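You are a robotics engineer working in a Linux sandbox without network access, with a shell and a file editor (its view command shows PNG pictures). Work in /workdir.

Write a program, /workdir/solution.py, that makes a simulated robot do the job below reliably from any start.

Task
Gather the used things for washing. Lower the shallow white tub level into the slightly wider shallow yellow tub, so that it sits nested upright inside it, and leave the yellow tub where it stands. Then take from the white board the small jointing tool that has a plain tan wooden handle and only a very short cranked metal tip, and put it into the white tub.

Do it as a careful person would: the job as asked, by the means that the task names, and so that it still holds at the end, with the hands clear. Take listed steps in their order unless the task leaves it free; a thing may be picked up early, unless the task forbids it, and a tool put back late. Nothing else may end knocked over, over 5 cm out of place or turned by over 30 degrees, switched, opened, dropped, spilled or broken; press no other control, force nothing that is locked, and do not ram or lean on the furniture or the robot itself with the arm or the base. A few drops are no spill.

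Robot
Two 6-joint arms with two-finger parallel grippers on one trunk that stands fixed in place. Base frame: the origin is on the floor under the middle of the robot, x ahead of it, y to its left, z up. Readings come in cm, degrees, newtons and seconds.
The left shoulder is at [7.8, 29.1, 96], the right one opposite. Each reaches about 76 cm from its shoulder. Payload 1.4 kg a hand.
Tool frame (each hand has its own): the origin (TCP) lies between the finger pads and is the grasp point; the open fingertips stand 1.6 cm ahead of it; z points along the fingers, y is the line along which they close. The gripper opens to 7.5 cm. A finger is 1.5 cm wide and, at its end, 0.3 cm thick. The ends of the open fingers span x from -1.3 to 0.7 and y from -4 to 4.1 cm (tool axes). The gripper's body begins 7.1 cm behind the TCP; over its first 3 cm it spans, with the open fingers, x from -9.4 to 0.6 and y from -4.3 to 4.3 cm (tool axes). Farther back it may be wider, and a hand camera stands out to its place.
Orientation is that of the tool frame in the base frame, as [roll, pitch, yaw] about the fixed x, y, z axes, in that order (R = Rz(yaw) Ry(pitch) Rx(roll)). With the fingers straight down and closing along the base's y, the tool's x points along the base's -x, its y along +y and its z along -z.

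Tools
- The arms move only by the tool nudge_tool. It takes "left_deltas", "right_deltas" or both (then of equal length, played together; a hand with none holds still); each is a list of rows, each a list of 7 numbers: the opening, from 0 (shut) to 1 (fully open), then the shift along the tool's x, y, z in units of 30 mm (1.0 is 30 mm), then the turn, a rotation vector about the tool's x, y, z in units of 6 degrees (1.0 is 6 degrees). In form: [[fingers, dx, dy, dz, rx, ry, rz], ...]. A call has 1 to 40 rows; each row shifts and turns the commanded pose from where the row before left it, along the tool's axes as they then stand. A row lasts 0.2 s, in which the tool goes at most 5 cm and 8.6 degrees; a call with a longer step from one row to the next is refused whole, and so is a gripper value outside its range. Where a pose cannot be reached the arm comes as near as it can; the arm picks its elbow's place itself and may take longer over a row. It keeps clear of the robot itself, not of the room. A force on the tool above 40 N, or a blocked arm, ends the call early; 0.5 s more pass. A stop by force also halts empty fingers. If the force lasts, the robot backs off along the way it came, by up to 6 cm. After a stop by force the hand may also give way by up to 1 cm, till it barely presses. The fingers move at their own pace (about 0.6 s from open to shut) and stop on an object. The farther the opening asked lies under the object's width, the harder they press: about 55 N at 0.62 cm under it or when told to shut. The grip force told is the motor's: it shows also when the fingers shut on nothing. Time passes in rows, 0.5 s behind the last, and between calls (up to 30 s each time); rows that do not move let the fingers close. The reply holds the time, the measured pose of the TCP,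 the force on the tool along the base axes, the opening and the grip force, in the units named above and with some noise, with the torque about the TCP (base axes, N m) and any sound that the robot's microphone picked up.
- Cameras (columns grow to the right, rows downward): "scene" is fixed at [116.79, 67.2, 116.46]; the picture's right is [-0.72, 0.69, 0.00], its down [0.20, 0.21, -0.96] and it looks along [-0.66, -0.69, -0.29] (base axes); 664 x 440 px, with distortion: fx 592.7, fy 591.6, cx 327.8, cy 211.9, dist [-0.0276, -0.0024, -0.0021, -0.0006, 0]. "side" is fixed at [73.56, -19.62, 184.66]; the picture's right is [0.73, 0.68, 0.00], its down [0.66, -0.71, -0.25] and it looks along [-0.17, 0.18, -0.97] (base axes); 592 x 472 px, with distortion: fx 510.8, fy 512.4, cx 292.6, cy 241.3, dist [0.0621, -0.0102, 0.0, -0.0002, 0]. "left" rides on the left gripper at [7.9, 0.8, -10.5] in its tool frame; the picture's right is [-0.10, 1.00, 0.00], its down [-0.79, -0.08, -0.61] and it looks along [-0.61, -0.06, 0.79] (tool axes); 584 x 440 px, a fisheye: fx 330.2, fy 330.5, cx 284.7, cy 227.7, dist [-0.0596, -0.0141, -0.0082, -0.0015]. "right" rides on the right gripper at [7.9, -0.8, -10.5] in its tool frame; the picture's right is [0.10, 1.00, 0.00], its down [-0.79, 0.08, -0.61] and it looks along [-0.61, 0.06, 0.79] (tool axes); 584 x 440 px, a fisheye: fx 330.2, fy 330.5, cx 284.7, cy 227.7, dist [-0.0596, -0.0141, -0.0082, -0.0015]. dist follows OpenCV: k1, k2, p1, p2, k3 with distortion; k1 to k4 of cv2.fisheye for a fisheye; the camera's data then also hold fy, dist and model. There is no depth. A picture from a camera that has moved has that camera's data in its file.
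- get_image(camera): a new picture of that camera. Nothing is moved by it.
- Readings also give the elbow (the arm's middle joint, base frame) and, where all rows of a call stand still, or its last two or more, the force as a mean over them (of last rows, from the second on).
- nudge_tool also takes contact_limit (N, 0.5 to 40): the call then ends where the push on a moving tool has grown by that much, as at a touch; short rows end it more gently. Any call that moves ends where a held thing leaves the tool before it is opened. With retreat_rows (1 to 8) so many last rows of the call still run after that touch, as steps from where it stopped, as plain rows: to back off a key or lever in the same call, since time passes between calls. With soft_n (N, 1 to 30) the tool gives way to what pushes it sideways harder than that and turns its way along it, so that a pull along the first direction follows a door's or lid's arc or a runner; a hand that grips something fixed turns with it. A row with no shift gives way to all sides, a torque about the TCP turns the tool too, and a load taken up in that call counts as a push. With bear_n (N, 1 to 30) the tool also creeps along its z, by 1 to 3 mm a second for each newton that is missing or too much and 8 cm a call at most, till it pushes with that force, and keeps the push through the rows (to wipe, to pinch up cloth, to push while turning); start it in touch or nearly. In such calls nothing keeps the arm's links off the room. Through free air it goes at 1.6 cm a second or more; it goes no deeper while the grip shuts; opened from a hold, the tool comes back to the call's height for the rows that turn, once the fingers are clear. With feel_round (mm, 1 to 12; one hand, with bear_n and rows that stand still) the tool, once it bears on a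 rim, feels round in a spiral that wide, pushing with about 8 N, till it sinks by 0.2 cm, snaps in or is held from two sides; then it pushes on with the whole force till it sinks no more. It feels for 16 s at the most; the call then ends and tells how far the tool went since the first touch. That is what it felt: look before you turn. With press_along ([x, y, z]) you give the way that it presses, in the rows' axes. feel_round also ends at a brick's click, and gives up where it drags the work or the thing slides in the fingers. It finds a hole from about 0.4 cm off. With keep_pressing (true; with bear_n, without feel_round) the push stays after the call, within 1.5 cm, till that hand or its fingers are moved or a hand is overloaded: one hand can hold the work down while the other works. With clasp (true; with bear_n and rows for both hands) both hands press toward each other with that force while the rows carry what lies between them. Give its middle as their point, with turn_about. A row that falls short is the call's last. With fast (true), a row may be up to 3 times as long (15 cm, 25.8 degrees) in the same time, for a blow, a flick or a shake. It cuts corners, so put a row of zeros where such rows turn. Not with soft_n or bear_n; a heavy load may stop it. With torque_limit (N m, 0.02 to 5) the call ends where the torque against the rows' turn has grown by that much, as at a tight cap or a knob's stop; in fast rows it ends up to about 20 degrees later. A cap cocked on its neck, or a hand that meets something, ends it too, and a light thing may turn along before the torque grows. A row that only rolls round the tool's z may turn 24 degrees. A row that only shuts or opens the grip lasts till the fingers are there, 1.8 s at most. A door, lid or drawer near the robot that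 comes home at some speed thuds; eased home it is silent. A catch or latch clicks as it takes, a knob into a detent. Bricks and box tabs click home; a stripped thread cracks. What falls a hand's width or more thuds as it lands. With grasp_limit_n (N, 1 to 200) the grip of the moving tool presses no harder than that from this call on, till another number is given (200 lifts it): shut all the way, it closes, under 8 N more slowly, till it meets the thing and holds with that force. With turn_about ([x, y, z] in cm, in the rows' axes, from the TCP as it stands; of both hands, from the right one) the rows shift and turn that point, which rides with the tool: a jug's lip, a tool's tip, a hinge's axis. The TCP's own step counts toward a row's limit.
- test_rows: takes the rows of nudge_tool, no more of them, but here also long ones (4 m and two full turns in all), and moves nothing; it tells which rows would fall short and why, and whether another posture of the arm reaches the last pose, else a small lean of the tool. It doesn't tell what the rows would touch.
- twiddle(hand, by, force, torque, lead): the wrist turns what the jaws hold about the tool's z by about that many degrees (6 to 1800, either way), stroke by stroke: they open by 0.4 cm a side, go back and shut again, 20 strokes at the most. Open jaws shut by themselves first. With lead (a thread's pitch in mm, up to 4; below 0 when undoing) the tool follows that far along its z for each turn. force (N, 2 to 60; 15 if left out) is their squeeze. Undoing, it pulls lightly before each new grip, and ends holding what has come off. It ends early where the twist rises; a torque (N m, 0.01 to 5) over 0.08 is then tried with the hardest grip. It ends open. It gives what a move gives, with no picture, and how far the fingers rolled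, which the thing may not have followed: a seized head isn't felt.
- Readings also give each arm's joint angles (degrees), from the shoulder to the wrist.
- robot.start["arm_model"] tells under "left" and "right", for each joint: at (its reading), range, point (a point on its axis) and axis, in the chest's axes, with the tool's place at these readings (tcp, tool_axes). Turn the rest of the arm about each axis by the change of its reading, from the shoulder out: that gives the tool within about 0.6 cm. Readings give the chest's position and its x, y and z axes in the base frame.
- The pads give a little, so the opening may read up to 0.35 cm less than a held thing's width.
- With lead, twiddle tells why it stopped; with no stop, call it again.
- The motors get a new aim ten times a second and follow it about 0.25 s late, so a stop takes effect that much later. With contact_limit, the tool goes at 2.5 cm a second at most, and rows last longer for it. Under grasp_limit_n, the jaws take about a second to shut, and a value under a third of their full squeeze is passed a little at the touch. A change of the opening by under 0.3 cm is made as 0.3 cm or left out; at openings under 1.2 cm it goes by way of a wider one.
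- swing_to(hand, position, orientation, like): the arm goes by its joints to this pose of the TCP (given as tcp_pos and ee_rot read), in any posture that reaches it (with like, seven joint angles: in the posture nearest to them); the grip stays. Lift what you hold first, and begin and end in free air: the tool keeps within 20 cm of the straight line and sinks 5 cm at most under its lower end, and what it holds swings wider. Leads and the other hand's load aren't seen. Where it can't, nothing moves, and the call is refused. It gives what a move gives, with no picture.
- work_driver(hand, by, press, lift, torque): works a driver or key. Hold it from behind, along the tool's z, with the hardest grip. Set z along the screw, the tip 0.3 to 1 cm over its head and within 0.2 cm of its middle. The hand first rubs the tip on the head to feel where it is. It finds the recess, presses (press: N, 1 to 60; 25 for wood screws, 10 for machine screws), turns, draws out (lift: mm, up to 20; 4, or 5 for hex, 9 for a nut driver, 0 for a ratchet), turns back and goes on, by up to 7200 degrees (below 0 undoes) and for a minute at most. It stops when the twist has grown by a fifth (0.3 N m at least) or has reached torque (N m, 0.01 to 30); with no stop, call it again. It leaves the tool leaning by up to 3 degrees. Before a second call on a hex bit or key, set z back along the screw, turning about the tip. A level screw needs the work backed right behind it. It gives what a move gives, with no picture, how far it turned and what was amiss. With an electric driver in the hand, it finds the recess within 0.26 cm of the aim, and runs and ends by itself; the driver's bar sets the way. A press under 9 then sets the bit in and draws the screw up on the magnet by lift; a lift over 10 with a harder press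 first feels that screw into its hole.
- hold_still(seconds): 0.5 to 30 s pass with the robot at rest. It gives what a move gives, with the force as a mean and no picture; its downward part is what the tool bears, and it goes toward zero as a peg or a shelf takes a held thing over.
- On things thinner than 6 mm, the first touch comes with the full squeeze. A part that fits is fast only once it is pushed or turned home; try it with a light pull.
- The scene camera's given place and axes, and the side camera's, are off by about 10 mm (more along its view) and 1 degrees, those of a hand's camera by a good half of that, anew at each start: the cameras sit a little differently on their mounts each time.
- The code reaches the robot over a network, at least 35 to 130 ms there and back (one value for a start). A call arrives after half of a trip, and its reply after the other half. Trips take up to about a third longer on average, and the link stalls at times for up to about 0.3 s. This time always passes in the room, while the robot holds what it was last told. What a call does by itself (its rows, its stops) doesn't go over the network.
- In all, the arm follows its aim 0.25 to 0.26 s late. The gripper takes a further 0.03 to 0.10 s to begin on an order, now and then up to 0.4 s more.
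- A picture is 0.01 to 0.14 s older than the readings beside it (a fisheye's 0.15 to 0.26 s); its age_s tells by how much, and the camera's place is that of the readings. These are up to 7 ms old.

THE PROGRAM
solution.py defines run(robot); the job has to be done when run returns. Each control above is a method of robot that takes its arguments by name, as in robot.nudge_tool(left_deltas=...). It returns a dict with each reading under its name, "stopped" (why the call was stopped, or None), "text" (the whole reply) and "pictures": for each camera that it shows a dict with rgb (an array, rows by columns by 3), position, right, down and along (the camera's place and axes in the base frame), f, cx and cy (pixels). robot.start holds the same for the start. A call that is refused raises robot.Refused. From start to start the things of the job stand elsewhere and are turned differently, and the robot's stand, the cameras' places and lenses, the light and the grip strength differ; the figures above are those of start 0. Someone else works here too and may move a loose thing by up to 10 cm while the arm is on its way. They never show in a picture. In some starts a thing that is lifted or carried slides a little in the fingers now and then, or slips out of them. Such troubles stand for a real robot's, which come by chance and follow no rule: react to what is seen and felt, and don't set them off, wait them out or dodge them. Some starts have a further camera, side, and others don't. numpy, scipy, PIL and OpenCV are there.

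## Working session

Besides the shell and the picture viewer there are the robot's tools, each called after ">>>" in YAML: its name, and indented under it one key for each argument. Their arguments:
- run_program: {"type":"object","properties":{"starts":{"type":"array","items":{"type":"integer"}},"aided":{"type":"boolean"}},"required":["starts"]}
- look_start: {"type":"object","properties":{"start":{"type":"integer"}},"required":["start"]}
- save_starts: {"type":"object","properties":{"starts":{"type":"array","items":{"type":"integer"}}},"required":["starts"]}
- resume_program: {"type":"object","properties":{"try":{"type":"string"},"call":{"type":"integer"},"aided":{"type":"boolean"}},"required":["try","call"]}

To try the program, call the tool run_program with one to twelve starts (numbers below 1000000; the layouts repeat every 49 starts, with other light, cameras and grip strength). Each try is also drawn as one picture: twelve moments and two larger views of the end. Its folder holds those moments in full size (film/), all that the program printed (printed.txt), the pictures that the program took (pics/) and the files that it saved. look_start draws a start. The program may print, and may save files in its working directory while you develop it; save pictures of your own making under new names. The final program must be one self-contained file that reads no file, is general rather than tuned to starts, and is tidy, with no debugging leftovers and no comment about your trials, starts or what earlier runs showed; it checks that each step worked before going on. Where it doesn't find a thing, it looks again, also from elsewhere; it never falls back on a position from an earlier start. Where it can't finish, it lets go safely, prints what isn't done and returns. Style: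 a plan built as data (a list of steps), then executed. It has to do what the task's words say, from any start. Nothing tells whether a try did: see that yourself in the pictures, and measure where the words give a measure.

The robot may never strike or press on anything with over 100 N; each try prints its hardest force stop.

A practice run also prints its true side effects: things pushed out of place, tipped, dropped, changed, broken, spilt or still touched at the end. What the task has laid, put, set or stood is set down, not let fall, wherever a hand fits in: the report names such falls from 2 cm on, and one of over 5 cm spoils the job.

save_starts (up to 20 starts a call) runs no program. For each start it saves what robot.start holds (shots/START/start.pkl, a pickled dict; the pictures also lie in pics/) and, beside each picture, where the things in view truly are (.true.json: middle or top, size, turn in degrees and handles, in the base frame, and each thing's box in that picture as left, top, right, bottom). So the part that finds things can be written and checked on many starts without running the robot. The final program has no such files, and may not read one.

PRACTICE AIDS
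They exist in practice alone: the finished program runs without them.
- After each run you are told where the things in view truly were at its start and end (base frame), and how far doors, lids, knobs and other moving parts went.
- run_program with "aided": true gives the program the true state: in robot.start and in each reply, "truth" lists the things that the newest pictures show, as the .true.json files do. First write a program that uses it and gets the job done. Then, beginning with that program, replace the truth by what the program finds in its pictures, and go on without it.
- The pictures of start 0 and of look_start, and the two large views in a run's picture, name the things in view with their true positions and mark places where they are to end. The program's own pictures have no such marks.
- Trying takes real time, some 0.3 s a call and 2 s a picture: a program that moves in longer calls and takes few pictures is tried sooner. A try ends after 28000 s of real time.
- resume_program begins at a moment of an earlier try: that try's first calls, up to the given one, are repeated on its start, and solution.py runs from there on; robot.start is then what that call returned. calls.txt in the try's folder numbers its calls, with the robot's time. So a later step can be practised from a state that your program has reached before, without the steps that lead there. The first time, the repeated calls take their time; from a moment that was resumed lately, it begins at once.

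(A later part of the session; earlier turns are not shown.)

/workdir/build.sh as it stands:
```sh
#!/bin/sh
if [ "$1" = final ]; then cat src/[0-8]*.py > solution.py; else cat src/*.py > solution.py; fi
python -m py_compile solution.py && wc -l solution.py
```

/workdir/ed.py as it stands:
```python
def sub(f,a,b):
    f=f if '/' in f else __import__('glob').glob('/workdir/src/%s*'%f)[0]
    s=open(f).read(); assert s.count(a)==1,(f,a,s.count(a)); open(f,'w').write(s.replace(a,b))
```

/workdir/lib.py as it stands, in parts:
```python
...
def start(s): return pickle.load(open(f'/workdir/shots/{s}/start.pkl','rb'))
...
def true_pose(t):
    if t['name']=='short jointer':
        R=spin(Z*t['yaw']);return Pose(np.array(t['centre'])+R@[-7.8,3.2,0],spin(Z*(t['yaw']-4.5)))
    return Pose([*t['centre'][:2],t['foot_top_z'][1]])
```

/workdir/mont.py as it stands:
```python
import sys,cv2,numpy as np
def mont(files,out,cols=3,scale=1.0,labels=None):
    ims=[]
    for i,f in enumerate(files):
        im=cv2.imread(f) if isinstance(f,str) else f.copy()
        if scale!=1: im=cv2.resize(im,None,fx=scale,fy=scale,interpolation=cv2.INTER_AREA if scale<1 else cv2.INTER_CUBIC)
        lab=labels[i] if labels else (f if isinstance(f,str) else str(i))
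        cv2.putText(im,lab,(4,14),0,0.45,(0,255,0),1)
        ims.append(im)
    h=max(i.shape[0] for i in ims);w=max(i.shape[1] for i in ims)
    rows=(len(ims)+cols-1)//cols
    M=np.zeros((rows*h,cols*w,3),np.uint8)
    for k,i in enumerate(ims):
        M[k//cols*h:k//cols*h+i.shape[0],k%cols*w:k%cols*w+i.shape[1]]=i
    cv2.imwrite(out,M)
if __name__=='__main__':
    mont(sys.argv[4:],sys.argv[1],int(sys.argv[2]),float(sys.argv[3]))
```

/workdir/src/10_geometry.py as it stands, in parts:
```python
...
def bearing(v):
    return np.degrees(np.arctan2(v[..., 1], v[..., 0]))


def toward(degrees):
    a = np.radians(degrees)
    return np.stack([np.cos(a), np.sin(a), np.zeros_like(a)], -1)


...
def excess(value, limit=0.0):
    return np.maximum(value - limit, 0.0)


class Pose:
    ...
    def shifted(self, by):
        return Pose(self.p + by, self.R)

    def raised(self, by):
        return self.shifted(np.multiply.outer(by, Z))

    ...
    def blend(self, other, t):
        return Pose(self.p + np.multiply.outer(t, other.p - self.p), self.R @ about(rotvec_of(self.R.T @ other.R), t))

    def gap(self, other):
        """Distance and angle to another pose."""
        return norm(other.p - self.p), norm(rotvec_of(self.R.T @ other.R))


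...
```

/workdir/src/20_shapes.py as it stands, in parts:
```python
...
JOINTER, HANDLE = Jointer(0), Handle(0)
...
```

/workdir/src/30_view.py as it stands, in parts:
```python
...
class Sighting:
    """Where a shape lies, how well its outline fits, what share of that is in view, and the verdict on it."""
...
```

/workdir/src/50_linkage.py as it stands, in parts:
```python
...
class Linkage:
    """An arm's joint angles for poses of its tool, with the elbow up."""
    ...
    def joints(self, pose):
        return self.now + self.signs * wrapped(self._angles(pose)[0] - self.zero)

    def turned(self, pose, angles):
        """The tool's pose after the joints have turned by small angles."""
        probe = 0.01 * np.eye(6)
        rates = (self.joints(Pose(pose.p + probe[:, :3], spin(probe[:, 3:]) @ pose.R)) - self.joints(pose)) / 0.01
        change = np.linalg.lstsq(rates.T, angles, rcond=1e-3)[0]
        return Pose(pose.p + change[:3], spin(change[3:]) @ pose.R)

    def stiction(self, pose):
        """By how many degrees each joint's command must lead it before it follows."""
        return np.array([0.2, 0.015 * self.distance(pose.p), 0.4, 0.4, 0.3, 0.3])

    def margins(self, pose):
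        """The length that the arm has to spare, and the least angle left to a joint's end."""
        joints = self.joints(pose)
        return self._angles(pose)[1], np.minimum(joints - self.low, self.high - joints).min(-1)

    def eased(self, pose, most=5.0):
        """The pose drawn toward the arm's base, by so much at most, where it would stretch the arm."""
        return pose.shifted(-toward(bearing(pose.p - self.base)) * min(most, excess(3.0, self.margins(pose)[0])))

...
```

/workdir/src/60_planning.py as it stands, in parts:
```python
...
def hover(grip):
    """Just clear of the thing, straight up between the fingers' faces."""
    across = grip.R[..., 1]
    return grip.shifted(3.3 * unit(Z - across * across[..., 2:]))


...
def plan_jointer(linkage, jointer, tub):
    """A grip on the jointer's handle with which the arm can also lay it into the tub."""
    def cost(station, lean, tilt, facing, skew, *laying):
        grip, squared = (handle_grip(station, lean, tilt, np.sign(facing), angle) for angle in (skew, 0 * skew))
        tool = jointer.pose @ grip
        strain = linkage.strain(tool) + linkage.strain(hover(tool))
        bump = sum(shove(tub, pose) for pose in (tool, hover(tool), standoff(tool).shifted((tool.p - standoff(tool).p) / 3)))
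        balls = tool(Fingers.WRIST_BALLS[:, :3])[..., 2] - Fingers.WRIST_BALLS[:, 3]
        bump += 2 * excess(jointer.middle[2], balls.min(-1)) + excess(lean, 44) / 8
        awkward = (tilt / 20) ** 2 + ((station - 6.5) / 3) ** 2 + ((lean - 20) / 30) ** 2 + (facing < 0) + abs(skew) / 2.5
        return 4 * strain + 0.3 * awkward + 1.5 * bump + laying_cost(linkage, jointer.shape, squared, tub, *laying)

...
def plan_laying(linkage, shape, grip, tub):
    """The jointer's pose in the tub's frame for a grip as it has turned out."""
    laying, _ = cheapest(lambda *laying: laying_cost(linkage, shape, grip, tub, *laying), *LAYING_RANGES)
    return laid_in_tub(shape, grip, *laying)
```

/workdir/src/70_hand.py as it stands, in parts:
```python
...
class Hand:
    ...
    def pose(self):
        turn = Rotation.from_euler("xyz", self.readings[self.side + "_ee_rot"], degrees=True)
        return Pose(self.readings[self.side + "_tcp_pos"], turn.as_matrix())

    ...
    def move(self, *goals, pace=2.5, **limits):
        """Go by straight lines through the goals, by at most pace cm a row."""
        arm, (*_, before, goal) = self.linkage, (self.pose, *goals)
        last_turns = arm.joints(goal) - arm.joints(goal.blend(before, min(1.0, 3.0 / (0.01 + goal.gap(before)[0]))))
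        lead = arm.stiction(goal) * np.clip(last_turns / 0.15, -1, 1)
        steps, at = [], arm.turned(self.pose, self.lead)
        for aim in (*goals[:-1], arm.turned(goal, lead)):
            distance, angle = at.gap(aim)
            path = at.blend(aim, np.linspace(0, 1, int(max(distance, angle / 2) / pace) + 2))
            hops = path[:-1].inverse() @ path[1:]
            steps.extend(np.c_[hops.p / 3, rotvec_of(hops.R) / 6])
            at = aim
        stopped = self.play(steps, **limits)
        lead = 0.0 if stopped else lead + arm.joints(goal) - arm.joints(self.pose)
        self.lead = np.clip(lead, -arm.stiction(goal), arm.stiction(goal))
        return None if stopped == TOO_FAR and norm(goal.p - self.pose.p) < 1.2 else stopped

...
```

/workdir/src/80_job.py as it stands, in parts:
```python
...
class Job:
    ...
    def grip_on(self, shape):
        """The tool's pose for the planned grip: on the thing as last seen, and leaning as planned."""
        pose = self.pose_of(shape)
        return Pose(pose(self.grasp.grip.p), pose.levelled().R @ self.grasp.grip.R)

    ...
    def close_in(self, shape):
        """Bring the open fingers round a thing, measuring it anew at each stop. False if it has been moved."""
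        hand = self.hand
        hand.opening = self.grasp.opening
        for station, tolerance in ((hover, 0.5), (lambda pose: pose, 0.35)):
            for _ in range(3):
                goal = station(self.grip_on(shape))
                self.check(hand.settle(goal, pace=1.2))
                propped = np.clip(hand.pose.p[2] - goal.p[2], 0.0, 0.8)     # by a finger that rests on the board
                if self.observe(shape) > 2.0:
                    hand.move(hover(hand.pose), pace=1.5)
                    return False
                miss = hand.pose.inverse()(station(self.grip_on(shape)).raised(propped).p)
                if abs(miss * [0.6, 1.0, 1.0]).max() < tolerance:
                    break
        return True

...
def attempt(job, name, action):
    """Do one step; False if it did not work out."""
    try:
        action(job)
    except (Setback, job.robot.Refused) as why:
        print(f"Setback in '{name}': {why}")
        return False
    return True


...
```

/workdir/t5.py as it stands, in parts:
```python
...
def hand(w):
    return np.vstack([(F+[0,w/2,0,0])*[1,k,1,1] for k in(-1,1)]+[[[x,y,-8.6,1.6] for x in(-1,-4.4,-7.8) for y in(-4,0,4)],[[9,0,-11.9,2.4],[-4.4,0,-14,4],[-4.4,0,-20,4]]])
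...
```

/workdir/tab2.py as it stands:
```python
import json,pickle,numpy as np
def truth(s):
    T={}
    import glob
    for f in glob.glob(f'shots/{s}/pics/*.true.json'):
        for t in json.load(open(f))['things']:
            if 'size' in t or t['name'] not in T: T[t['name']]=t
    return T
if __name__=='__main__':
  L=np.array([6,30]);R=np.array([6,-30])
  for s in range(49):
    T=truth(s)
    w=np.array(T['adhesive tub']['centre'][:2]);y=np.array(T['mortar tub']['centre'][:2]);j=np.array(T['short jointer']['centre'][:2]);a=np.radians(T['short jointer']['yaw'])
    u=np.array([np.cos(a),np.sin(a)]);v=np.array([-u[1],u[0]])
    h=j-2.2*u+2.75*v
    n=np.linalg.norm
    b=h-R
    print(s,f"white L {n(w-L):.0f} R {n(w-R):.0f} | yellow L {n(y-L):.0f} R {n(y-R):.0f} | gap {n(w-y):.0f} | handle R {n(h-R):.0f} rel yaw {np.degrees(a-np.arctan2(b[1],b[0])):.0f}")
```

```bash
cd /workdir && cat src/90_debug.py dbg.sh sb.sh t13.py; ls runs | tail -5; ls runs/031*
```

```text
# ======== development only
import pickle, time, traceback
np.set_printoptions(precision=1, suppress=True, linewidth=200)
_LOG = open("debug.txt", "w"); _VIEWS = []; _N = [0]; _FITS = []
def _p(*a): print(*a, file=_LOG); _LOG.flush()
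_play = Hand.play
def play(self, steps, **k):
    r = _play(self, steps, **k); _N[0] += (len(steps) + 41) // 40; R = self.readings
    _p("  #%d t%.0f" % (_N[0], R["t"]), self.side[0], "n%d" % len(steps), self.pose.p, "w", self.width, "g", R[self.side + "_grasp_force"], "F", R[self.side + "_force"], r or "",
       [l for l in R["text"].split("\n") if not l.startswith(("left_", "right_", "chest", "t:")) and "joints allow" not in l] or "")
    return r
Hand.play = play
_move = Hand.move
def move(self, *goals, **k):
    r = _move(self, *goals, **k); g = goals[-1]
    _p("      err", self.pose.p - g.p, "%.1f" % self.pose.gap(g)[1], "margins %.1f %.0f" % self.linkage.margins(g))
    return r
Hand.move = move
_init = View.__init__
def init(self, picture, camera=None):
    _init(self, picture, camera); self.id = len(_VIEWS)
    _VIEWS.append(dict(picture=picture, camera=(self.camera.p, self.camera.R), fits=[], hand=None))
    if len(_VIEWS) > 2: _N[0] += 1
View.__init__ = init
_look = Hand.look
def look(self):
    v = _look(self); _VIEWS[-1]["hand"] = (self.side, self.pose.p, self.pose.R, self.width); return v
Hand.look = look
_best_of = best_of
def _key(s): return "handle" if s is HANDLE else s.name + (str(s.roll) if getattr(s, "roll", 0) else "")
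def best_of(view, guesses, *a, **k):
    _FITS = guesses
    f = _best_of(view, guesses, *a, **k)
    b = f or (max(_FITS, key=lambda f: f.merit) if _FITS else None)
    if b:
        _VIEWS[view.id]["fits"].append((_key(b.shape), b.pose.p, b.pose.R, f is not None, b.merit))
        _p("  v%d" % view.id, _key(b.shape), "OK" if f else "NO", "of", len(guesses), "like %.2f score %.2f seen %.2f" % (b.merit, b.score, b.seen), b.middle, rotvec_of(b.pose.R).round(0),
           ("col %.2f" % (whiteness(view, b.pose) or -1)) if isinstance(b.shape, Tub) else "mot %.3f" % mottling(view, b.pose))
    return f
_inspect = Job.inspect_load
def inspect_load(self, *a, **k):
    v = _inspect(self, *a, **k); _p("      held", self.held.middle, rotvec_of(self.held.pose.R).round(0)); return v
Job.inspect_load = inspect_load
_cheapest = cheapest
def cheapest(*a):
    r = _cheapest(*a); _p("  plan %.1f" % r[1], r[0].round(1)); return r
def _wrap(step):
    action = step.action
    def act(job):
        _p("==", step.name)
        try: return action(job)
        except Setback as e: _p("SETBACK", e); raise
    step.action = act
for _s in PLAN: _wrap(_s)
_run = run
def run(robot):
    t = time.process_time()
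    try: _run(robot)
    finally:
        for v in _VIEWS:
            v["picture"] = dict(v["picture"], rgb=cv2.imencode(".png", v["picture"]["rgb"])[1])
        pickle.dump(_VIEWS, open("views.pkl", "wb")); print("cpu %.0f views %d" % (time.process_time() - t, len(_VIEWS)))
#!/bin/sh
# dbg.sh RUN [from-pattern] : compact log
sed -n "/${2:-==}/,\$p" runs/$1/debug.txt | awk '/^      err/{printf " err%s",substr($0,10);next} /^      held/{printf " H%s",substr($0,11);next} {printf "\n%s",$0}' | sed 's/  */ /g; s/\[ /[/g; s/ \]/]/g; s/ F \[[^]]*\]//; s/margins/m/; s/\.\([] ]\)/\1/g; s/score/sc/' | cut -c1-${3:-170}; echo
#!/bin/sh
./dbg.sh $1 "==" ${4:-125} | grep -v "^ plan [0-9]\{3,\}" | grep -B${2:-7} -m${3:-3} SETBACK | sed 's/ g [0-9.]*//; s/ of [0-9]* / /; s/ like//'
from lib import *
from multiprocessing import Pool
np.set_printoptions(precision=1,suppress=True,linewidth=170)
_c=cheapest
import lib
def cheapest(*a):
    global last
    r=_c(*a);last=r[0];return r
lib.cheapest=cheapest
def one(s):
    T=truth(s);d=start(s);L=Linkage(d['arm_model']['right'],np.array(d['chest position']))
    w,y,j=[true_pose(T[n]) for n in('adhesive tub','mortar tub','short jointer')]
    g=plan_jointer(L,Sighting(JOINTER,j),y.raised(.85));x2=last
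    p=plan_laying(L,JOINTER,g.squared,y.raised(.85))
    return '%2d %.1f %s sp %.1f | sp %.1f drop %.1f %s butt %.1f z %.1f ctr %.1f'%(s,g.cost,x2[:5].round(0),L.margins(j@g.grip)[0],L.margins(y.raised(8)@p@g.grip)[0],p(JOINTER.middle)[2]+2.5,last,norm(p.p[:2]),p.p[2],norm(p(0.4*JOINTER.crank[0]+0.6*JOINTER.crank[1])[:2]))
if __name__=='__main__':
    with Pool(2) as p: print('\n'.join(p.map(one,[int(a) for a in sys.argv[1:]] or range(49))))
031_start320
031_start326
031_start366
031_start375
031_start424
runs/031_start247:
calls.txt
debug.txt
film
film.png
pics
printed.txt
solution.py
views.pkl

runs/031_start250:
calls.txt
debug.txt
film
film.png
pics
printed.txt
solution.py
views.pkl

runs/031_start268:
calls.txt
debug.txt
film
film.png
pics
printed.txt
solution.py
views.pkl

runs/031_start271:
calls.txt
debug.txt
film
film.png
pics
printed.txt
solution.py
views.pkl

runs/031_start277:
calls.txt
debug.txt
film
film.png
pics
printed.txt
solution.py
views.pkl

runs/031_start291:
calls.txt
debug.txt
film
film.png
pics
printed.txt
solution.py
views.pkl

runs/031_start317:
calls.txt
debug.txt
film
film.png
pics
printed.txt
solution.py
views.pkl

runs/031_start320:
calls.txt
debug.txt
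film
film.png
pics
printed.txt
solution.py
views.pkl

runs/031_start326:
calls.txt
debug.txt
film
film.png
pics
printed.txt
solution.py
views.pkl

runs/031_start366:
calls.txt
debug.txt
film
film.png
pics
printed.txt
solution.py
views.pkl

runs/031_start375:
calls.txt
debug.txt
film
film.png
pics
printed.txt
solution.py
views.pkl

runs/031_start424:
calls.txt
debug.txt
film
film.png
pics
printed.txt
solution.py
views.pkl
```

```bash
cd /workdir && ./sb.sh 031 22 6 | cut -c1-220
```

```text
sed: can't read runs/031/debug.txt: No such file or directory
```

```bash
cd /workdir && ./dbg.sh 031_start268 "== pick up the jointer" 190 | head -60; echo ------; ./dbg.sh 031_start366 "== pick up the jointer" 190 | head -50
```

```text
== pick up the jointer
 plan 3.9 [7.4 32.1 -38 0.8 0.7 19.4 32.1 18.8 0.3 0.5]
 plan 4312.9 [9.2 58 -38 -0.5 40 124.5 25 13.9 1.2 2.6]
 #35 t95 r n13 [69.3 -28.4 87.2] w 7.5 g 0.0 err [0.2 0.2 -0.1] 0.3 m 6.3 51
 v16 jointer OK of 3 like 0.63 sc 0.66 seen 1.00 [74.6 -23.2 77.1] [4 3 61] mot 0.000
 #37 t99 r n9 [72.1 -21.8 79.8] w 3.6 g 0.0 err [-0.3 -0.1 -0.9] 1.5 m 3.3 51
 #38 t100 r n2 [72.3 -21.8 79.9] w 3.6 g 0.1 err [-0.1 -0.1 -0.8] 0.3 m 3.3 51
 #39 t101 r n2 [72.6 -21.7 81] w 3.6 g 0.1 err [0.2 0 0.3] 0.5 m 3.3 51
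 v17 jointer OK of 3 like 0.69 sc 0.67 seen 1.00 [75.2 -23.2 77.4] [4 3 61] mot 0.002
 #41 t104 r n5 [75.1 -22.5 78.9] w 3.58 g 0.0 err [0.4 0.1 0.5] 0.7 m 1.2 36
 #42 t105 r n1 [75.1 -22.5 78.9] w 3.6 g 0.0 err [0.3 0.1 0.5] 1.4 m 1.2 36
 #43 t107 r n3 [75 -22.6 78.9] w 3.58 g 0.0 err [0.3 0 0.5] 0.7 m 1.2 36
 v18 jointer OK of 3 like 0.63 sc 0.63 seen 1.00 [76 -23.6 77.5] [4 4 61] mot 0.017
 #45 t109 r n1 [74.9 -22.6 77.1] w 3.6 g 0.1 stopped in row 3 (right hand): the force on the tool passed its limit at 40 N (the readings are from after the stop); the commanded pose is now t
SETBACK stopped in row 3 (right hand): the force on the tool passed its limit at 40 N (the readings are from after the stop); the commanded pose is now the measured one
 #46 t110 r n3 [73.5 -21.9 81.7] w 3.6 g 0.1 ['stops so far: 1, the hardest at 40 N'] err [0.4 -0.1 2] 2.0 m 2.1 45
== find the jointer
 plan 1.4 [34.8 30.3 0.4]
 plan 4.2 [45 41.3 -0.9]
 #47 t114 r n14 [63.7 -24.2 91.4] w 7.5 g 0.1 ['stops so far: 1, the hardest at 40 N'] err [0 0.2 0.4] 0.5 m 2.6 45
 v19 jointer OK of 8 like 0.65 sc 0.60 seen 1.00 [74.7 -23.9 77.1] [5 3 62] mot 0.000
 v19 jointer OK of 3 like 0.65 sc 0.60 seen 1.00 [74.7 -23.9 77.1] [5 3 62] mot 0.000
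 plan 1.1 [31.7 29.3 0.4]
 plan 3.1 [45 36.2 -0.9]
 #49 t123 r n4 [61.9 -22.3 91.2] w 7.5 g 0.2 ['stops so far: 1, the hardest at 40 N'] err [-0 -0.2 0.1] 0.4 m 2.7 41
 v20 jointer OK of 8 like 0.64 sc 0.59 seen 1.00 [74.7 -23.7 77] [5 3 62] mot 0.000
 v20 jointer OK of 3 like 0.64 sc 0.59 seen 1.00 [74.7 -23.7 77] [5 3 62] mot 0.000
== pick up the jointer
 plan 4.1 [7.7 34.4 -38 0.8 0.1 68.2 30.1 15.8 0.3 0.4]
 plan 4871.5 [9.2 58 -38 -0.5 40 102.5 25.3 -0.5 1.3 2.9]
 #51 t133 r n13 [69.3 -29 87.3] w 7.5 g 0.0 ['stops so far: 1, the hardest at 40 N'] err [-0.2 0.1 0] 0.5 m 6.3 51
 v21 jointer OK of 3 like 0.67 sc 0.70 seen 1.00 [74.8 -23.4 77.1] [5 3 61] mot 0.000
 #53 t137 r n9 [72.5 -21.7 80.4] w 3.6 g 0.0 ['stops so far: 1, the hardest at 40 N'] err [-0.2 -0.1 -0.2] 1.0 m 3.4 51
 #54 t138 r n2 [73 -21.7 81] w 3.6 g 0.1 ['stops so far: 1, the hardest at 40 N'] err [0.2 -0 0.3] 0.7 m 3.4 51
 #55 t140 r n2 [72.8 -21.7 80.6] w 3.6 g 0.0 ['stops so far: 1, the hardest at 40 N'] err [0 -0.1 -0.1] 0.2 m 3.4 51
 v22 jointer OK of 3 like 0.69 sc 0.67 seen 1.00 [75.5 -23.4 77.3] [4 4 61] mot 0.003
 #57 t141 r n1 [73.5 -21.8 81] w 3.6 g 0.1 ['stops so far: 1, the hardest at 40 N'] err [0.1 -0.1 0.2] 0.4 m 2.7 49
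 v23 jointer OK of 3 like 0.71 sc 0.69 seen 1.00 [75.5 -23.5 77.4] [4 3 61] mot 0.004
 #59 t144 r n3 [75.4 -22.6 78.3] w 3.58 g 0.0 ['stops so far: 1, the hardest at 40 N'] err [0.2 0.1 -0.1] 0.2 m 1.1 36
 v24 jointer OK of 3 like 0.65 sc 0.64 seen 1.00 [75.9 -23.9 76.3] [5 5 61] mot 0.015
 #61 t146 r n2 [76.1 -22.6 78.8] w 3.58 g 0.1 ['stops so far: 1, the hardest at 40 N'] err [0.6 0.5 1.4] 2.4 m 0.8 32
 #62 t147 r n2 [76.2 -22.7 78.6] w 3.58 g 0.0 ['stops so far: 1, the hardest at 40 N'] err [0.7 0.4 1.3] 2.5 m 0.8 32
 #63 t148 r n2 [76.3 -22.8 78.7] w 3.58 g 0.1 ['stops so far: 1, the hardest at 40 N'] err [0.8 0.4 1.4] 1.9 m 0.8 32
 v25 jointer OK of 3 like 0.58 sc 0.62 seen 1.00 [76.8 -24 77.4] [4 4 60] mot 0.016
 v25 jointer NO of 8 like 0.41 sc 0.44 seen 1.00 [81.3 -22 75.5] [0 1 68] mot 0.000
 #65 t152 r n2 [74.5 -23.2 74] w 3.6 g 0.0 stopped in row 3 (right hand): the arm was blocked (hand on something outside); the commanded pose is now the measured one ['right hand out of reac
SETBACK stopped in row 3 (right hand): the arm was blocked (hand on something outside); the commanded pose is now the measured one
 #66 t154 r n3 [74.5 -22.3 82] w 3.6 g 0.1 ['stops so far: 2, the hardest at 40 N'] err [1.7 0 5.2] 6.3 m 1.6 40
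== find the jointer
 plan 1.5 [35.6 30.6 0.4]
 plan 4.4 [45 42.3 -0.9]
 #67 t158 r n14 [63.8 -24.6 89.6] w 7.5 g 0.1 ['stops so far: 2, the hardest at 40 N'] err [-0.3 0.2 -1.4] 2.4 m 2.6 46
 v26 jointer NO of 8 like 0.33 sc 0.43 seen 1.00 [76.4 -8.4 79.1] [-6 7 -24] mot 0.000
 v26 jointer150 OK of 2 like 0.62 sc 0.56 seen 1.00 [75.2 -24.4 77.8] [-5 3 55] mot 0.000
 plan 1.1 [32.2 29.5 0.4]
 plan 3.3 [45 37.1 -0.9]
 #69 t166 r n4 [61.9 -22.9 89.7] w 7.5 g 0.1 ['stops so far: 2, the hardest at 40 N'] err [-0.3 -0.3 -1.4] 2.0 m 2.7 42
 v27 jointer NO of 8 like 0.37 sc 0.42 seen 1.00 [103 -20.5 76.7] [-7 1 165] mot 0.000
 v27 jointer160 OK of 2 like 0.57 sc 0.53 seen 1.00 [74.6 -24.1 78.1] [1 8 53] mot 0.000
------

== pick up the jointer
 plan 3.9 [8 34.8 -38 0.6 0 14.9 30.1 15.4 0.4 0.8]
 plan 4386.7 [9.2 58 -38 -0.4 40 65.1 32.8 5.2 1.5 3.1]
 #67 t176 r n13 [69.4 -28.2 86.7] w 7.49 g 0.2 err [0 0.2 -0.3] 0.2 m 6.4 51
 v27 jointer OK of 3 like 0.58 sc 0.61 seen 1.00 [74.7 -23.1 77] [4 3 61] mot 0.000
 v27 jointer OK of 8 like 0.61 sc 0.63 seen 1.00 [74.7 -23.1 77] [3 3 61] mot 0.000
 #69 t182 r n9 [72.6 -21 80] w 3.58 g 0.0 err [-0.1 0.1 -0.6] 0.8 m 3.3 51
 #70 t183 r n2 [73 -21 80.5] w 3.58 g 0.0 err [0.3 0.1 -0.1] 0.4 m 3.3 51
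 #71 t184 r n1 [72.8 -21.1 80.7] w 3.58 g 0.1 err [0.1 0 0.1] 0.2 m 3.3 51
 v28 jointer OK of 3 like 0.63 sc 0.63 seen 0.94 [75.2 -23.3 77.3] [3 3 61] mot 0.002
 #73 t187 r n2 [73.2 -21.2 81] w 3.58 g 0.0 err [-0.1 0.1 0.2] 0.5 m 2.8 50
 v29 jointer OK of 3 like 0.61 sc 0.63 seen 0.93 [75.2 -23.3 77.3] [2 4 60] mot 0.004
 #75 t189 r n3 [75.2 -22.3 77.9] w 3.58 g 0.0 err [0.1 -0 -0.4] 0.7 m 1.2 36
 #76 t190 r n1 [75.7 -22.1 78.9] w 3.58 g 0.0 err [0.6 0.2 0.6] 2.3 m 1.2 36
 #77 t192 r n2 [75.6 -22.2 78.8] w 3.58 g 0.1 err [0.5 0.1 0.5] 1.3 m 1.2 36
 v30 jointer OK of 3 like 0.57 sc 0.59 seen 1.00 [76.7 -23.7 77.4] [4 4 58] mot 0.013
 v30 jointer NO of 8 like 0.40 sc 0.59 seen 1.00 [76.7 -23.7 77.4] [4 4 58] mot 0.011
 #79 t195 r n2 [75 -22.5 76.1] w 3.58 g 0.1 the arm can't reach that far ['right hand out of reach, approached as far as the arm can: row 2 (row 2: the arm is stretched; short by 0.7 cm and 
SETBACK the arm can't reach that far
 #80 t197 r n3 [74 -22.2 80] w 3.58 g 0.0 err [0.7 -0.5 1.2] 2.8 m 1.5 40
== find the jointer
 plan 1.4 [35.1 30.3 1.2]
 plan 4.4 [45 42.3 -1.5]
 #81 t201 r n14 [63.1 -24 89.6] w 7.49 g 0.1 err [-0.5 0.1 -1.8] 3.2 m 2.6 45
 v31 jointer NO of 8 like 0.43 sc 0.44 seen 1.00 [89.3 -13.8 76.5] [0 -0 -179] mot 0.000
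 v31 jointer OK of 2 like 0.39 sc 0.39 seen 1.00 [73.3 -24.1 78.2] [13 7 45] mot 0.000
 plan 0.9 [29.7 28.7 1.2]
 plan 3.0 [45 35.3 -1.5]
 #83 t208 r n4 [60.4 -21.9 89.6] w 7.49 g 0.1 err [-0.3 -0.2 -1.9] 2.1 m 2.7 38
 v32 jointer NO of 8 like 0.36 sc 0.40 seen 1.00 [88.6 -13.7 76.5] [-0 4 -177] mot 0.000
 v32 jointer160 OK of 2 like 0.57 sc 0.53 seen 1.00 [74.5 -23.9 77.7] [2 7 52] mot 0.000
== pick up the jointer
 plan 1.5 [6.3 32.4 -38 0.9 -0 20.6 25 36.2 0.8 -0.4]
 plan 5940.4 [3 58 -38 -0.1 40 101.3 39 -13.9 1.1 -2.9]
 #85 t218 r n13 [67.8 -28.6 87.8] w 7.49 g 0.0 err [0.1 0.3 -0.3] 0.3 m 7.4 60
 v33 jointer160 NO of 3 like 0.30 sc 0.34 seen 1.00 [75.7 -23.8 77.2] [1 8 54] mot 0.000
 v33 jointer OK of 8 like 0.56 sc 0.53 seen 1.00 [76.6 -23.3 76.2] [4 2 58] mot 0.000
 plan 8.1 [5.1 37.6 -37.8 0.1 -0 2.6 25.5 26.2 0.5 -0.1]
 plan 7711.2 [8.4 58 -38 -0.1 40 -180 59.3 85.9 0.5 -3.5]
 #87 t224 r n5 [69.5 -30.8 84.9] w 7.49 g 0.1 err [-0.2 -0.1 -1.3] 1.5 m 6.7 53
 v34 jointer OK of 3 like 0.52 sc 0.57 seen 1.00 [76.5 -23.1 76.8] [4 3 57] mot 0.000
 v34 jointer NO of 8 like 0.42 sc 0.48 seen 1.00 [80.9 -18.3 74.3] [-0 3 57] mot 0.000
 #89 t230 r n9 [72.5 -23.9 79.2] w 3.58 g 0.0 err [-0.5 -0.4 -1.2] 1.8 m 3.7 51
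 #90 t232 r n3 [72.9 -23.5 79.8] w 3.58 g 0.2 err [-0.2 0.1 -0.6] 0.5 m 3.7 51
 #91 t233 r n1 [73.1 -23.5 80.4] w 3.58 g 0.0 err [0 -0 0] 0.2 m 3.7 51
 v35 jointer OK of 3 like 0.54 sc 0.55 seen 1.00 [76.8 -23.6 77.2] [5 3 57] mot 0.000
 v35 jointer OK of 8 like 0.54 sc 0.57 seen 1.00 [76.6 -23.7 77.3] [4 4 57] mot 0.000
 #93 t237 r n2 [73.5 -23.6 80.8] w 3.58 g 0.1 err [0.1 0.3 -0] 0.2 m 3.4 51
 #94 t238 r n2 [73.5 -24.1 80.8] w 3.58 g 0.1 err [0 -0.1 0] 0.0 m 3.4 51
```

```bash
cd /workdir && cat lib.py | head -40; cat > t14.py <<'EOF'
from lib import *
np.set_printoptions(precision=2,suppress=True,linewidth=170)
s=23
T=truth(s);d=start(s);L=Linkage(d['arm_model']['right'],np.array(d['chest position']))
w,y,j=[true_pose(T[n]) for n in('adhesive tub','mortar tub','short jointer')]
g=plan_jointer(L,Sighting(JOINTER,j),y.raised(.85))
tool=j@g.grip
print(tool.p,g.cost,L.margins(tool))
for dx in np.arange(-2,3.1,.25):
    p=tool.shifted(dx*toward(bearing(tool.p-L.base)))
    lead=L.stiction(p)
    out=[]
    for sg in ([1,1,1,1,1,1],[1,-1,1,-1,1,1],[1,1,-1,1,1,1]):
        q=L.turned(p,lead*np.array(sg)); out.append((q.p-p.p, p.gap(q)[1]))
    print('%.2f'%dx,'sp %.2f'%L.margins(p)[0],*['%s %.1f'%o for o in out])
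EOF
OMP_NUM_THREADS=1 python t14.py
```

```text
import glob,pickle,json,sys,time
for _f in sorted(glob.glob('/workdir/src/[0-8]*.py')): exec(compile(open(_f).read(),_f,'exec'))
from mont import mont
from tab2 import truth
def tcp_of(r,side): return Pose(r[side+'_tcp_pos'],Rotation.from_euler('xyz',r[side+'_ee_rot'],degrees=True).as_matrix())
def start(s): return pickle.load(open(f'/workdir/shots/{s}/start.pkl','rb'))
def draw(v,sights,crop=False,z=1,g=.75,size=None):
    o=(255*(v.rgb[...,::-1]/255.)**g).astype(np.uint8)
    U=[v.project(s.pose(s.shape.outline(s.pose.inverse()(v.camera.p))[0])) for s in sights if s is not None]
    x0=y0=0
    if crop and U:
        A=np.vstack(U);x0,y0=np.clip(A.min(0)-15,0,[o.shape[1]-20,o.shape[0]-20]).astype(int);x1,y1=np.maximum(A.max(0)+15,[x0+20,y0+20]).astype(int);o=o[y0:y1,x0:x1]
    if size: z=size/max(o.shape[:2])
    o=cv2.resize(o,None,fx=z,fy=z,interpolation=cv2.INTER_CUBIC)
    for k,u in enumerate(U):
        for p in (u-[x0,y0]+.5)*z-.5: cv2.circle(o,tuple(p.round().astype(int).tolist()),1,[(0,0,255),(0,255,0),(255,0,255),(0,255,255)][k%4],-1)
    return o
_M={}
def mount(s,side):
    if (s,side) not in _M:
        d=start(s);v=View(d['pictures'][side]);T=tcp_of(d,side)
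        _M[s,side]=fit(v,Fingers(d[side+"_width"]),T,.6,.4).pose.inverse()@v.camera
    return _M[s,side]
def handview(s,side,r,pic):
    T=tcp_of(r,side);v=View(pic,T@mount(s,side))
    v.cover(Fingers(r[side+'_width']),T)
    return v
def true_pose(t):
    if t['name']=='short jointer':
        R=spin(Z*t['yaw']);return Pose(np.array(t['centre'])+R@[-7.8,3.2,0],spin(Z*(t['yaw']-4.5)))
    return Pose([*t['centre'][:2],t['foot_top_z'][1]])
[ 73.81 -23.01  80.15] 3.719085601656457 (np.float64(2.034795180406576), np.float64(44.056035441626136))
-2.00 sp 4.03 [-0.62  0.07 -1.52] 1.8 [0.18 0.18 0.94] 1.0 [-0.25  0.12 -0.95] 1.1
-1.75 sp 3.78 [-0.62  0.07 -1.53] 1.8 [0.18 0.18 0.95] 1.0 [-0.25  0.12 -0.96] 1.1
-1.50 sp 3.53 [-0.62  0.08 -1.53] 1.9 [0.18 0.18 0.95] 1.0 [-0.25  0.12 -0.97] 1.1
-1.25 sp 3.28 [-0.61  0.08 -1.54] 1.9 [0.18 0.18 0.96] 1.0 [-0.26  0.12 -0.98] 1.1
-1.00 sp 3.03 [-0.61  0.08 -1.55] 1.9 [0.19 0.18 0.97] 1.0 [-0.26  0.12 -0.99] 1.1
-0.75 sp 2.78 [-0.61  0.08 -1.56] 1.9 [0.19 0.18 0.98] 1.0 [-0.26  0.12 -0.99] 1.1
-0.50 sp 2.53 [-0.61  0.08 -1.57] 1.9 [0.19 0.18 0.99] 1.0 [-0.27  0.12 -1.  ] 1.1
-0.25 sp 2.28 [-0.61  0.08 -1.58] 1.9 [0.2  0.19 0.99] 1.0 [-0.27  0.12 -1.01] 1.1
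0.00 sp 2.03 [-0.61  0.08 -1.59] 1.9 [0.2  0.19 1.  ] 1.0 [-0.27  0.13 -1.02] 1.1
0.25 sp 1.79 [-0.61  0.08 -1.6 ] 1.9 [0.21 0.19 1.01] 1.0 [-0.28  0.13 -1.03] 1.1
0.50 sp 1.54 [-0.6   0.08 -1.61] 1.9 [0.21 0.19 1.02] 1.0 [-0.28  0.13 -1.03] 1.1
0.75 sp 1.29 [-0.6   0.09 -1.62] 1.9 [0.21 0.19 1.03] 1.0 [-0.29  0.13 -1.04] 1.1
1.00 sp 1.04 [-0.6   0.09 -1.63] 1.9 [0.22 0.19 1.03] 1.0 [-0.29  0.13 -1.05] 1.1
1.25 sp 0.79 [-0.59  0.09 -1.64] 1.9 [0.23 0.19 1.04] 1.0 [-0.3   0.13 -1.06] 1.1
1.50 sp 0.54 [-0.59  0.09 -1.65] 1.9 [0.23 0.2  1.05] 1.0 [-0.3   0.13 -1.07] 1.1
1.75 sp 0.29 [-0.58  0.09 -1.66] 1.9 [0.24 0.2  1.06] 1.0 [-0.31  0.13 -1.08] 1.1
2.00 sp 0.04 [-0.55  0.1  -1.67] 1.9 [0.24 0.2  1.07] 1.0 [-0.31  0.13 -1.08] 1.1
2.25 sp -0.21 [ 0.03  0.17 -1.37] 1.5 [-0.08  0.16  1.35] 1.4 [ 0.03  0.17 -1.37] 1.5
2.50 sp -0.46 [ 0.03  0.17 -1.37] 1.5 [-0.08  0.16  1.36] 1.4 [ 0.03  0.17 -1.37] 1.5
2.75 sp -0.71 [ 0.03  0.17 -1.38] 1.5 [-0.08  0.16  1.37] 1.4 [ 0.03  0.17 -1.38] 1.5
3.00 sp -0.96 [ 0.03  0.18 -1.39] 1.5 [-0.08  0.16  1.38] 1.4 [ 0.03  0.18 -1.39] 1.5
```

```bash
cd /workdir && sed -n '36,48p' runs/031_start268/calls.txt | cut -c1-700; grep -n "#45\|#65" runs/031_start268/debug.txt | cut -c1-900;  grep -n "#79" runs/031_start366/debug.txt | cut -c1-900; grep -A1 "#4[1-5] " runs/031_start268/debug.txt | cut -c1-200
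```

```text
36 95.0 s get_image
37 98.6 s nudge_tool
38 99.9 s nudge_tool
39 101.2 s nudge_tool
40 101.3 s get_image
41 104.0 s nudge_tool
42 105.2 s nudge_tool
43 106.8 s nudge_tool
44 106.8 s get_image
45 108.6 s nudge_tool
46 110.2 s nudge_tool
47 114.0 s nudge_tool
48 114.0 s get_image
95:  #45 t109 r n1 [ 74.9 -22.6  77.1] w 3.6 g 0.1 F [9.7, 1.0, -1.6] stopped in row 3 (right hand): the force on the tool passed its limit at 40 N (the readings are from after the stop); the commanded pose is now the measured one ['stops so far: 1, the hardest at 40 N', 'stopped in row 3 (right hand): the force on the tool passed its limit at 40 N (the readings are from after the stop); the commanded pose is now the measured one']
140:  #65 t152 r n2 [ 74.5 -23.2  74. ] w 3.6 g 0.0 F [3.9, 0.6, -3.8] stopped in row 3 (right hand): the arm was blocked (hand on something outside); the commanded pose is now the measured one ['right hand out of reach, approached as far as the arm can: row 2 (row 2: the arm is stretched; short by 0.4 cm and 1.0 degrees)', 'stops so far: 2, the hardest at 40 N', 'stopped in row 3 (right hand): the arm was blocked (hand on something outside); the commanded pose is now the measured one']
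169:  #79 t195 r n2 [ 75.  -22.5  76.1] w 3.58 g 0.1 F [-1.1, -0.7, 3.8] the arm can't reach that far ['right hand out of reach, approached as far as the arm can: row 2 (row 2: the arm is stretched; short by 0.7 cm and 1.0 degrees)']
  #41 t104 r n5 [ 75.1 -22.5  78.9] w 3.58 g 0.0 F [8.1, 1.3, 0.9]  
      err [0.4 0.1 0.5] 0.7 margins 1.2 36
  #42 t105 r n1 [ 75.1 -22.5  78.9] w 3.6 g 0.0 F [0.4, -0.2, -0.6]  
      err [0.3 0.1 0.5] 1.4 margins 1.2 36
  #43 t107 r n3 [ 75.  -22.6  78.9] w 3.58 g 0.0 F [-5.7, -0.4, 2.2]  
      err [0.3 0.  0.5] 0.7 margins 1.2 36
--
  #45 t109 r n1 [ 74.9 -22.6  77.1] w 3.6 g 0.1 F [9.7, 1.0, -1.6] stopped in row 3 (right hand): the force on the tool passed its limit at 40 N (the readings are from after the stop); the commanded p
      err [-0.6  0.4 -1.4] 1.5 margins 0.4 26
```

```bash
cd /workdir && OMP_NUM_THREADS=1 python t13.py > my/t13_before.txt; awk '{for(i=1;i<=NF;i++) if($i=="sp"){print $(i+1), $0; break}}' my/t13_before.txt | sort -n | head -12 | cut -d' ' -f2-; cat ed.py
```

```text
23 3.7 [  7.  32. -38.   1.  -0.] sp 2.0 | sp 34.9 drop 1.6 [22.7 32.5 19.4  0.3  0.6] butt 5.2 z -4.3 ctr 6.3
32 3.3 [  7.  31. -38.   0.   0.] sp 2.3 | sp 32.0 drop 1.6 [53.6 32.8 19.4  0.2  0.6] butt 5.2 z -4.4 ctr 6.3
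26 1.6 [  8.  23. -31.   0.   0.] sp 3.1 | sp 23.8 drop 0.6 [36.9 34.1  6.   0.3  0.2] butt 5.0 z -5.5 ctr 6.2
46 1.5 [  8.  27. -29.   0.   0.] sp 3.1 | sp 34.7 drop 0.7 [21.3 34.1  6.7  0.3  0.2] butt 5.0 z -5.4 ctr 6.2
 5 0.6 [ 8. 33. -2.  1. -0.] sp 3.4 | sp 5.0 drop 0.3 [39.2 26.5 -9.1  0.7  1. ] butt 5.1 z -5.0 ctr 6.2
 2 0.6 [ 8. 34.  1.  1. -0.] sp 3.5 | sp 23.2 drop 0.3 [ 53.6  25.4 -10.8   0.7   1. ] butt 5.1 z -4.9 ctr 6.2
15 0.6 [ 7. 32. -3.  0. -0.] sp 3.5 | sp 2.8 drop 0.4 [51.3 27.4 -6.8  0.6  0.8] butt 5.1 z -5.0 ctr 6.2
48 0.6 [ 8. 34. -2.  0.  0.] sp 3.5 | sp 14.7 drop 0.4 [37.7 26.1 -9.5  0.7  1. ] butt 5.1 z -5.0 ctr 6.2
 8 3.7 [  9.  16. -29.   0.   0.] sp 3.8 | sp 1.9 drop 1.6 [103.9  48.  -13.9   0.2   2.4] butt 4.8 z -5.6 ctr 3.9
 9 0.1 [ 7. 27.  7.  0. -0.] sp 4.0 | sp 16.3 drop -0.0 [ 45.   26.3 -16.    0.7   0.6] butt 5.1 z -5.4 ctr 6.2
24 0.1 [ 7. 28.  9.  0. -0.] sp 4.0 | sp 8.6 drop -0.0 [ 44.8  26.4 -15.1   0.7   0.7] butt 5.1 z -5.4 ctr 6.2
12 0.1 [ 7. 29.  8.  0. -0.] sp 4.1 | sp 18.0 drop -0.0 [ 35.9  26.  -16.9   0.7   0.7] butt 5.1 z -5.4 ctr 6.2
def sub(f,a,b):
    f=f if '/' in f else __import__('glob').glob('/workdir/src/%s*'%f)[0]
    s=open(f).read(); assert s.count(a)==1,(f,a,s.count(a)); open(f,'w').write(s.replace(a,b))
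```

```bash
cd /workdir && python - <<'EOF'
from ed import sub
sub('60','''        strain = linkage.strain(tool) + linkage.strain(hover(tool))
        bump = sum(shove''','''        farther = tool.shifted(toward(bearing(jointer.middle - linkage.base)))      # a stretched arm falls short
        strain = linkage.strain(farther) + linkage.strain(hover(farther))
        bump = sum(shove''')
sub('50','''    def eased(self, pose, most=5.0):
        """The pose drawn toward the arm's base, by so much at most, where it would stretch the arm."""
        return pose.shifted(-toward(bearing(pose.p - self.base)) * min(most, excess(3.0, self.margins(pose)[0])))''','''    def eased(self, pose, most=5.0, spare=3.0):
        """The pose drawn toward the arm's base, by so much at most, till the arm has some length to spare."""
        return pose.shifted(-toward(bearing(pose.p - self.base)) * min(most, excess(spare, self.margins(pose)[0])))''')
sub('70','''            distance, angle = at.gap(aim)
            path = at.blend(aim, np.linspace(0, 1, int(max(distance, angle / 2) / pace) + 2))''','''            (distance, angle), bend = at.gap(aim), abs(arm.joints(aim) - arm.joints(at))[2]
            path = at.blend(aim, np.linspace(0, 1, int(max(distance, angle / 2, bend / 2.5) / pace) + 2))''')
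sub('80','''                goal = station(self.grip_on(shape))
                self.check''','''                goal = hand.linkage.eased(station(self.grip_on(shape)), 0.8, spare=1.0)
                self.check''')
sub('80','''    except (Setback, job.robot.Refused) as why:''','''    except (Setback, job.robot.Refused, ValueError) as why:''')
EOF
OMP_NUM_THREADS=1 python t13.py > my/t13_after.txt; for l in 23 32 26 46 5 2 15 48 8; do grep "^ *$l " my/t13_before.txt; grep "^ *$l " my/t13_after.txt; done
```

```text
23 3.7 [  7.  32. -38.   1.  -0.] sp 2.0 | sp 34.9 drop 1.6 [22.7 32.5 19.4  0.3  0.6] butt 5.2 z -4.3 ctr 6.3
23 5.5 [  7.  36. -38.   1.  -0.] sp 2.9 | sp 36.1 drop 1.6 [33.9 27.  15.6  0.4 -0.3] butt 5.3 z -3.8 ctr 6.9
32 3.3 [  7.  31. -38.   0.   0.] sp 2.3 | sp 32.0 drop 1.6 [53.6 32.8 19.4  0.2  0.6] butt 5.2 z -4.4 ctr 6.3
32 5.3 [  7.  34. -38.   1.  -1.] sp 2.5 | sp 31.5 drop 1.7 [50.2 30.7 17.3  0.3  0.5] butt 5.2 z -4.1 ctr 6.4
26 1.6 [  8.  23. -31.   0.   0.] sp 3.1 | sp 23.8 drop 0.6 [36.9 34.1  6.   0.3  0.2] butt 5.0 z -5.5 ctr 6.2
26 1.8 [  8.  21. -34.   1.  -0.] sp 3.9 | sp 23.9 drop 0.7 [38.2 35.1  8.6  0.2  0.1] butt 5.0 z -5.5 ctr 6.2
46 1.5 [  8.  27. -29.   0.   0.] sp 3.1 | sp 34.7 drop 0.7 [21.3 34.1  6.7  0.3  0.2] butt 5.0 z -5.4 ctr 6.2
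46 1.7 [  8.  25. -32.   1.   0.] sp 3.8 | sp 35.6 drop 0.7 [30.8 34.5  7.2  0.3  0.1] butt 5.0 z -5.5 ctr 6.2
 5 0.6 [ 8. 33. -2.  1. -0.] sp 3.4 | sp 5.0 drop 0.3 [39.2 26.5 -9.1  0.7  1. ] butt 5.1 z -5.0 ctr 6.2
 5 0.9 [ 8. 35. -1.  1. -0.] sp 4.3 | sp 5.1 drop 0.6 [ 37.   25.  -11.2   0.7   0.9] butt 5.2 z -4.6 ctr 6.2
 2 0.6 [ 8. 34.  1.  1. -0.] sp 3.5 | sp 23.2 drop 0.3 [ 53.6  25.4 -10.8   0.7   1. ] butt 5.1 z -4.9 ctr 6.2
 2 0.9 [ 8. 35. -1.  1. -0.] sp 4.2 | sp 23.3 drop 0.5 [ 49.8  25.  -10.6   0.7   0.9] butt 5.2 z -4.7 ctr 6.2
15 0.6 [ 7. 32. -3.  0. -0.] sp 3.5 | sp 2.8 drop 0.4 [51.3 27.4 -6.8  0.6  0.8] butt 5.1 z -5.0 ctr 6.2
15 1.0 [ 8. 35. -5.  1. -0.] sp 4.4 | sp 3.0 drop 0.6 [55.4 25.7 -7.6  0.7  0.9] butt 5.2 z -4.7 ctr 6.3
48 0.6 [ 8. 34. -2.  0.  0.] sp 3.5 | sp 14.7 drop 0.4 [37.7 26.1 -9.5  0.7  1. ] butt 5.1 z -5.0 ctr 6.2
48 0.9 [ 8. 35. -4.  0.  0.] sp 4.3 | sp 14.1 drop 0.5 [29.9 25.  -8.7  0.7  1. ] butt 5.2 z -4.7 ctr 6.3
 8 3.7 [  9.  16. -29.   0.   0.] sp 3.8 | sp 1.9 drop 1.6 [103.9  48.  -13.9   0.2   2.4] butt 4.8 z -5.6 ctr 3.9
 8 4.6 [ 9. 21. -6.  1.  0.] sp 4.3 | sp 1.8 drop 2.0 [103.   43.9 -36.4   0.5   2.6] butt 4.9 z -4.9 ctr 3.5
```

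```bash
cd /workdir && cat > t15.py <<'EOF'
from lib import *
from multiprocessing import Pool
np.set_printoptions(precision=1,suppress=True,linewidth=170)
def one(s):
    T=truth(s);d=start(s);L=Linkage(d['arm_model']['right'],np.array(d['chest position']))
    w,y,j=[true_pose(T[n]) for n in('adhesive tub','mortar tub','short jointer')]
    out=[];rng=np.random.default_rng(s);t=time.process_time()
    for k in range(8):
        jj=j.shifted(rng.normal(0,.05,3))
        g=plan_jointer(L,Sighting(JOINTER,jj),y.raised(.85))
        p=plan_laying(L,JOINTER,g.squared,y.raised(.85))
        out.append('%.1f/%.1f'%(g.cost,p(JOINTER.middle)[2]+2.5))
    return '%2d '%s+' '.join(out)+' %.1fs'%((time.process_time()-t)/8)
if __name__=='__main__':
    with Pool(2) as p: print('\n'.join(p.map(one,[int(a) for a in sys.argv[1:]] or range(49))))
EOF
OMP_NUM_THREADS=1 python t15.py 8 41 11 23 32 1 4 13
```

```text
 8 4.9/1.7 4.5/1.9 5.0/2.1 5.1/1.6 6.4/2.2 4.4/2.0 4.9/1.8 4.6/1.7 0.9s
41 2.3/1.5 2.0/1.6 2.3/1.4 2.4/1.2 3.5/1.6 2.5/1.6 2.0/1.5 3.3/1.6 1.0s
11 1.4/1.0 1.3/1.0 1.3/1.0 1.3/0.9 1.3/1.0 1.2/0.9 1.3/1.0 1.3/0.9 0.8s
23 5.5/1.6 5.3/2.0 5.6/1.6 5.7/1.7 5.5/1.9 5.5/2.0 5.4/2.0 5.5/1.7 0.9s
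32 5.6/1.9 5.6/2.0 5.6/1.6 5.2/1.7 5.5/1.7 5.6/1.9 5.4/1.8 5.3/1.8 0.8s
 1 0.1/0.0 0.2/0.1 0.2/0.1 0.1/-0.0 0.1/-0.0 0.2/0.0 0.1/-0.0 0.1/-0.0 0.8s
 4 0.1/0.0 0.1/-0.0 0.1/-0.0 0.1/-0.0 0.2/0.0 0.1/0.0 0.1/-0.0 0.2/0.1 1.0s
13 -0.0/-0.1 -0.1/-0.1 -0.1/-0.1 -0.1/-0.1 -0.1/-0.1 0.1/-0.1 -0.1/-0.1 -0.1/-0.1 0.8s
```

```bash
cd /workdir && python - <<'EOF'
from ed import sub
sub('10','range(8 + len(ranges))','range(10 + len(ranges) ** 2 // 3)')
EOF
OMP_NUM_THREADS=1 python t15.py 8 41 11 23 32 26
python - <<'EOF'
from ed import sub
sub('60','tool.shifted(toward(bearing(jointer.middle - linkage.base)))  ','tool.shifted(0.6 * toward(bearing(jointer.middle - linkage.base)))')
EOF
OMP_NUM_THREADS=1 python t15.py 8 41 11 23 32 26;  OMP_NUM_THREADS=1 python t13.py 8 41 11 23 32 26
```

```text
 8 3.7/1.6 3.6/1.6 3.8/1.6 4.3/1.6 4.8/2.0 3.7/1.6 3.6/1.6 3.7/1.6 1.4s
41 2.0/1.5 2.0/1.5 2.0/1.4 2.0/1.6 2.6/1.6 2.0/1.4 2.0/1.4 2.5/1.6 1.4s
11 1.2/0.9 1.2/0.9 1.2/0.8 1.2/0.8 1.2/0.8 1.2/0.8 1.2/0.8 1.2/0.8 1.3s
23 5.5/1.6 5.2/1.6 5.5/1.6 5.5/2.0 5.5/2.0 5.4/2.0 5.4/2.0 5.5/1.7 1.3s
32 5.6/1.9 5.5/1.8 5.6/1.7 5.2/1.6 5.5/1.7 5.4/1.7 5.3/1.7 5.3/1.7 1.2s
26 1.7/0.7 1.7/0.7 1.7/0.7 1.7/0.7 1.7/0.7 1.7/0.7 1.7/0.7 1.7/0.7 1.3s
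 8 3.5/1.6 3.5/1.6 4.2/1.9 3.9/1.6 3.6/1.6 3.6/1.6 3.5/1.6 3.5/1.6 1.4s
41 1.9/1.5 1.9/1.4 1.9/1.4 1.9/1.4 1.9/1.4 2.0/1.5 1.9/1.4 1.9/1.4 1.3s
11 1.2/0.9 1.2/0.8 1.3/0.9 1.2/0.8 1.2/0.8 1.2/0.8 1.2/0.7 1.2/0.8 1.3s
23 4.9/1.6 4.8/1.9 4.8/1.8 4.8/1.7 4.7/1.7 4.6/1.7 4.7/1.7 4.6/1.7 1.3s
32 4.3/1.6 4.3/1.6 4.4/1.6 4.1/1.6 4.4/1.6 4.4/1.6 4.2/1.6 4.3/1.6 1.3s
26 1.6/0.7 1.6/0.7 1.7/0.7 1.7/0.7 1.7/0.7 1.7/0.7 1.6/0.7 1.7/0.6 1.4s
 8 3.9 [  9.  17. -22.   0.   0.] sp 3.7 | sp 1.7 drop 1.6 [101.7  47.8 -19.8   0.2   2.5] butt 4.8 z -5.6 ctr 3.7
41 2.0 [ 9. 24. -5.  0.  0.] sp 4.4 | sp 2.5 drop 1.4 [ 96.2  40.8 -27.5   0.1   1.6] butt 5.0 z -5.3 ctr 4.1
11 1.2 [ 8. 27. -6.  0.  0.] sp 4.4 | sp 2.4 drop 0.9 [ 65.5  34.9 -16.1   0.2   0.4] butt 5.0 z -5.3 ctr 5.4
23 4.7 [  8.  35. -38.   1.  -0.] sp 2.4 | sp 35.3 drop 1.7 [26.3 30.  17.3  0.4  0.8] butt 5.2 z -4.0 ctr 6.3
32 4.2 [  7.  31. -38.   1.  -0.] sp 2.3 | sp 31.5 drop 1.6 [46.5 33.2 20.8  0.2  0.6] butt 5.2 z -4.4 ctr 6.2
26 1.7 [  8.  24. -32.   0.  -0.] sp 3.5 | sp 25.8 drop 0.7 [45.1 35.4  9.5  0.2  0.1] butt 5.0 z -5.5 ctr 6.2
```

```bash
cd /workdir && ./build.sh && python -c "
for s in (513,562,611,660,522,571,620,547,596,531,580,516): print(s,s%49,end='; ')"
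```

```text
1504 solution.py
513 23; 562 23; 611 23; 660 23; 522 32; 571 32; 620 32; 547 8; 596 8; 531 41; 580 41; 516 26; 
```

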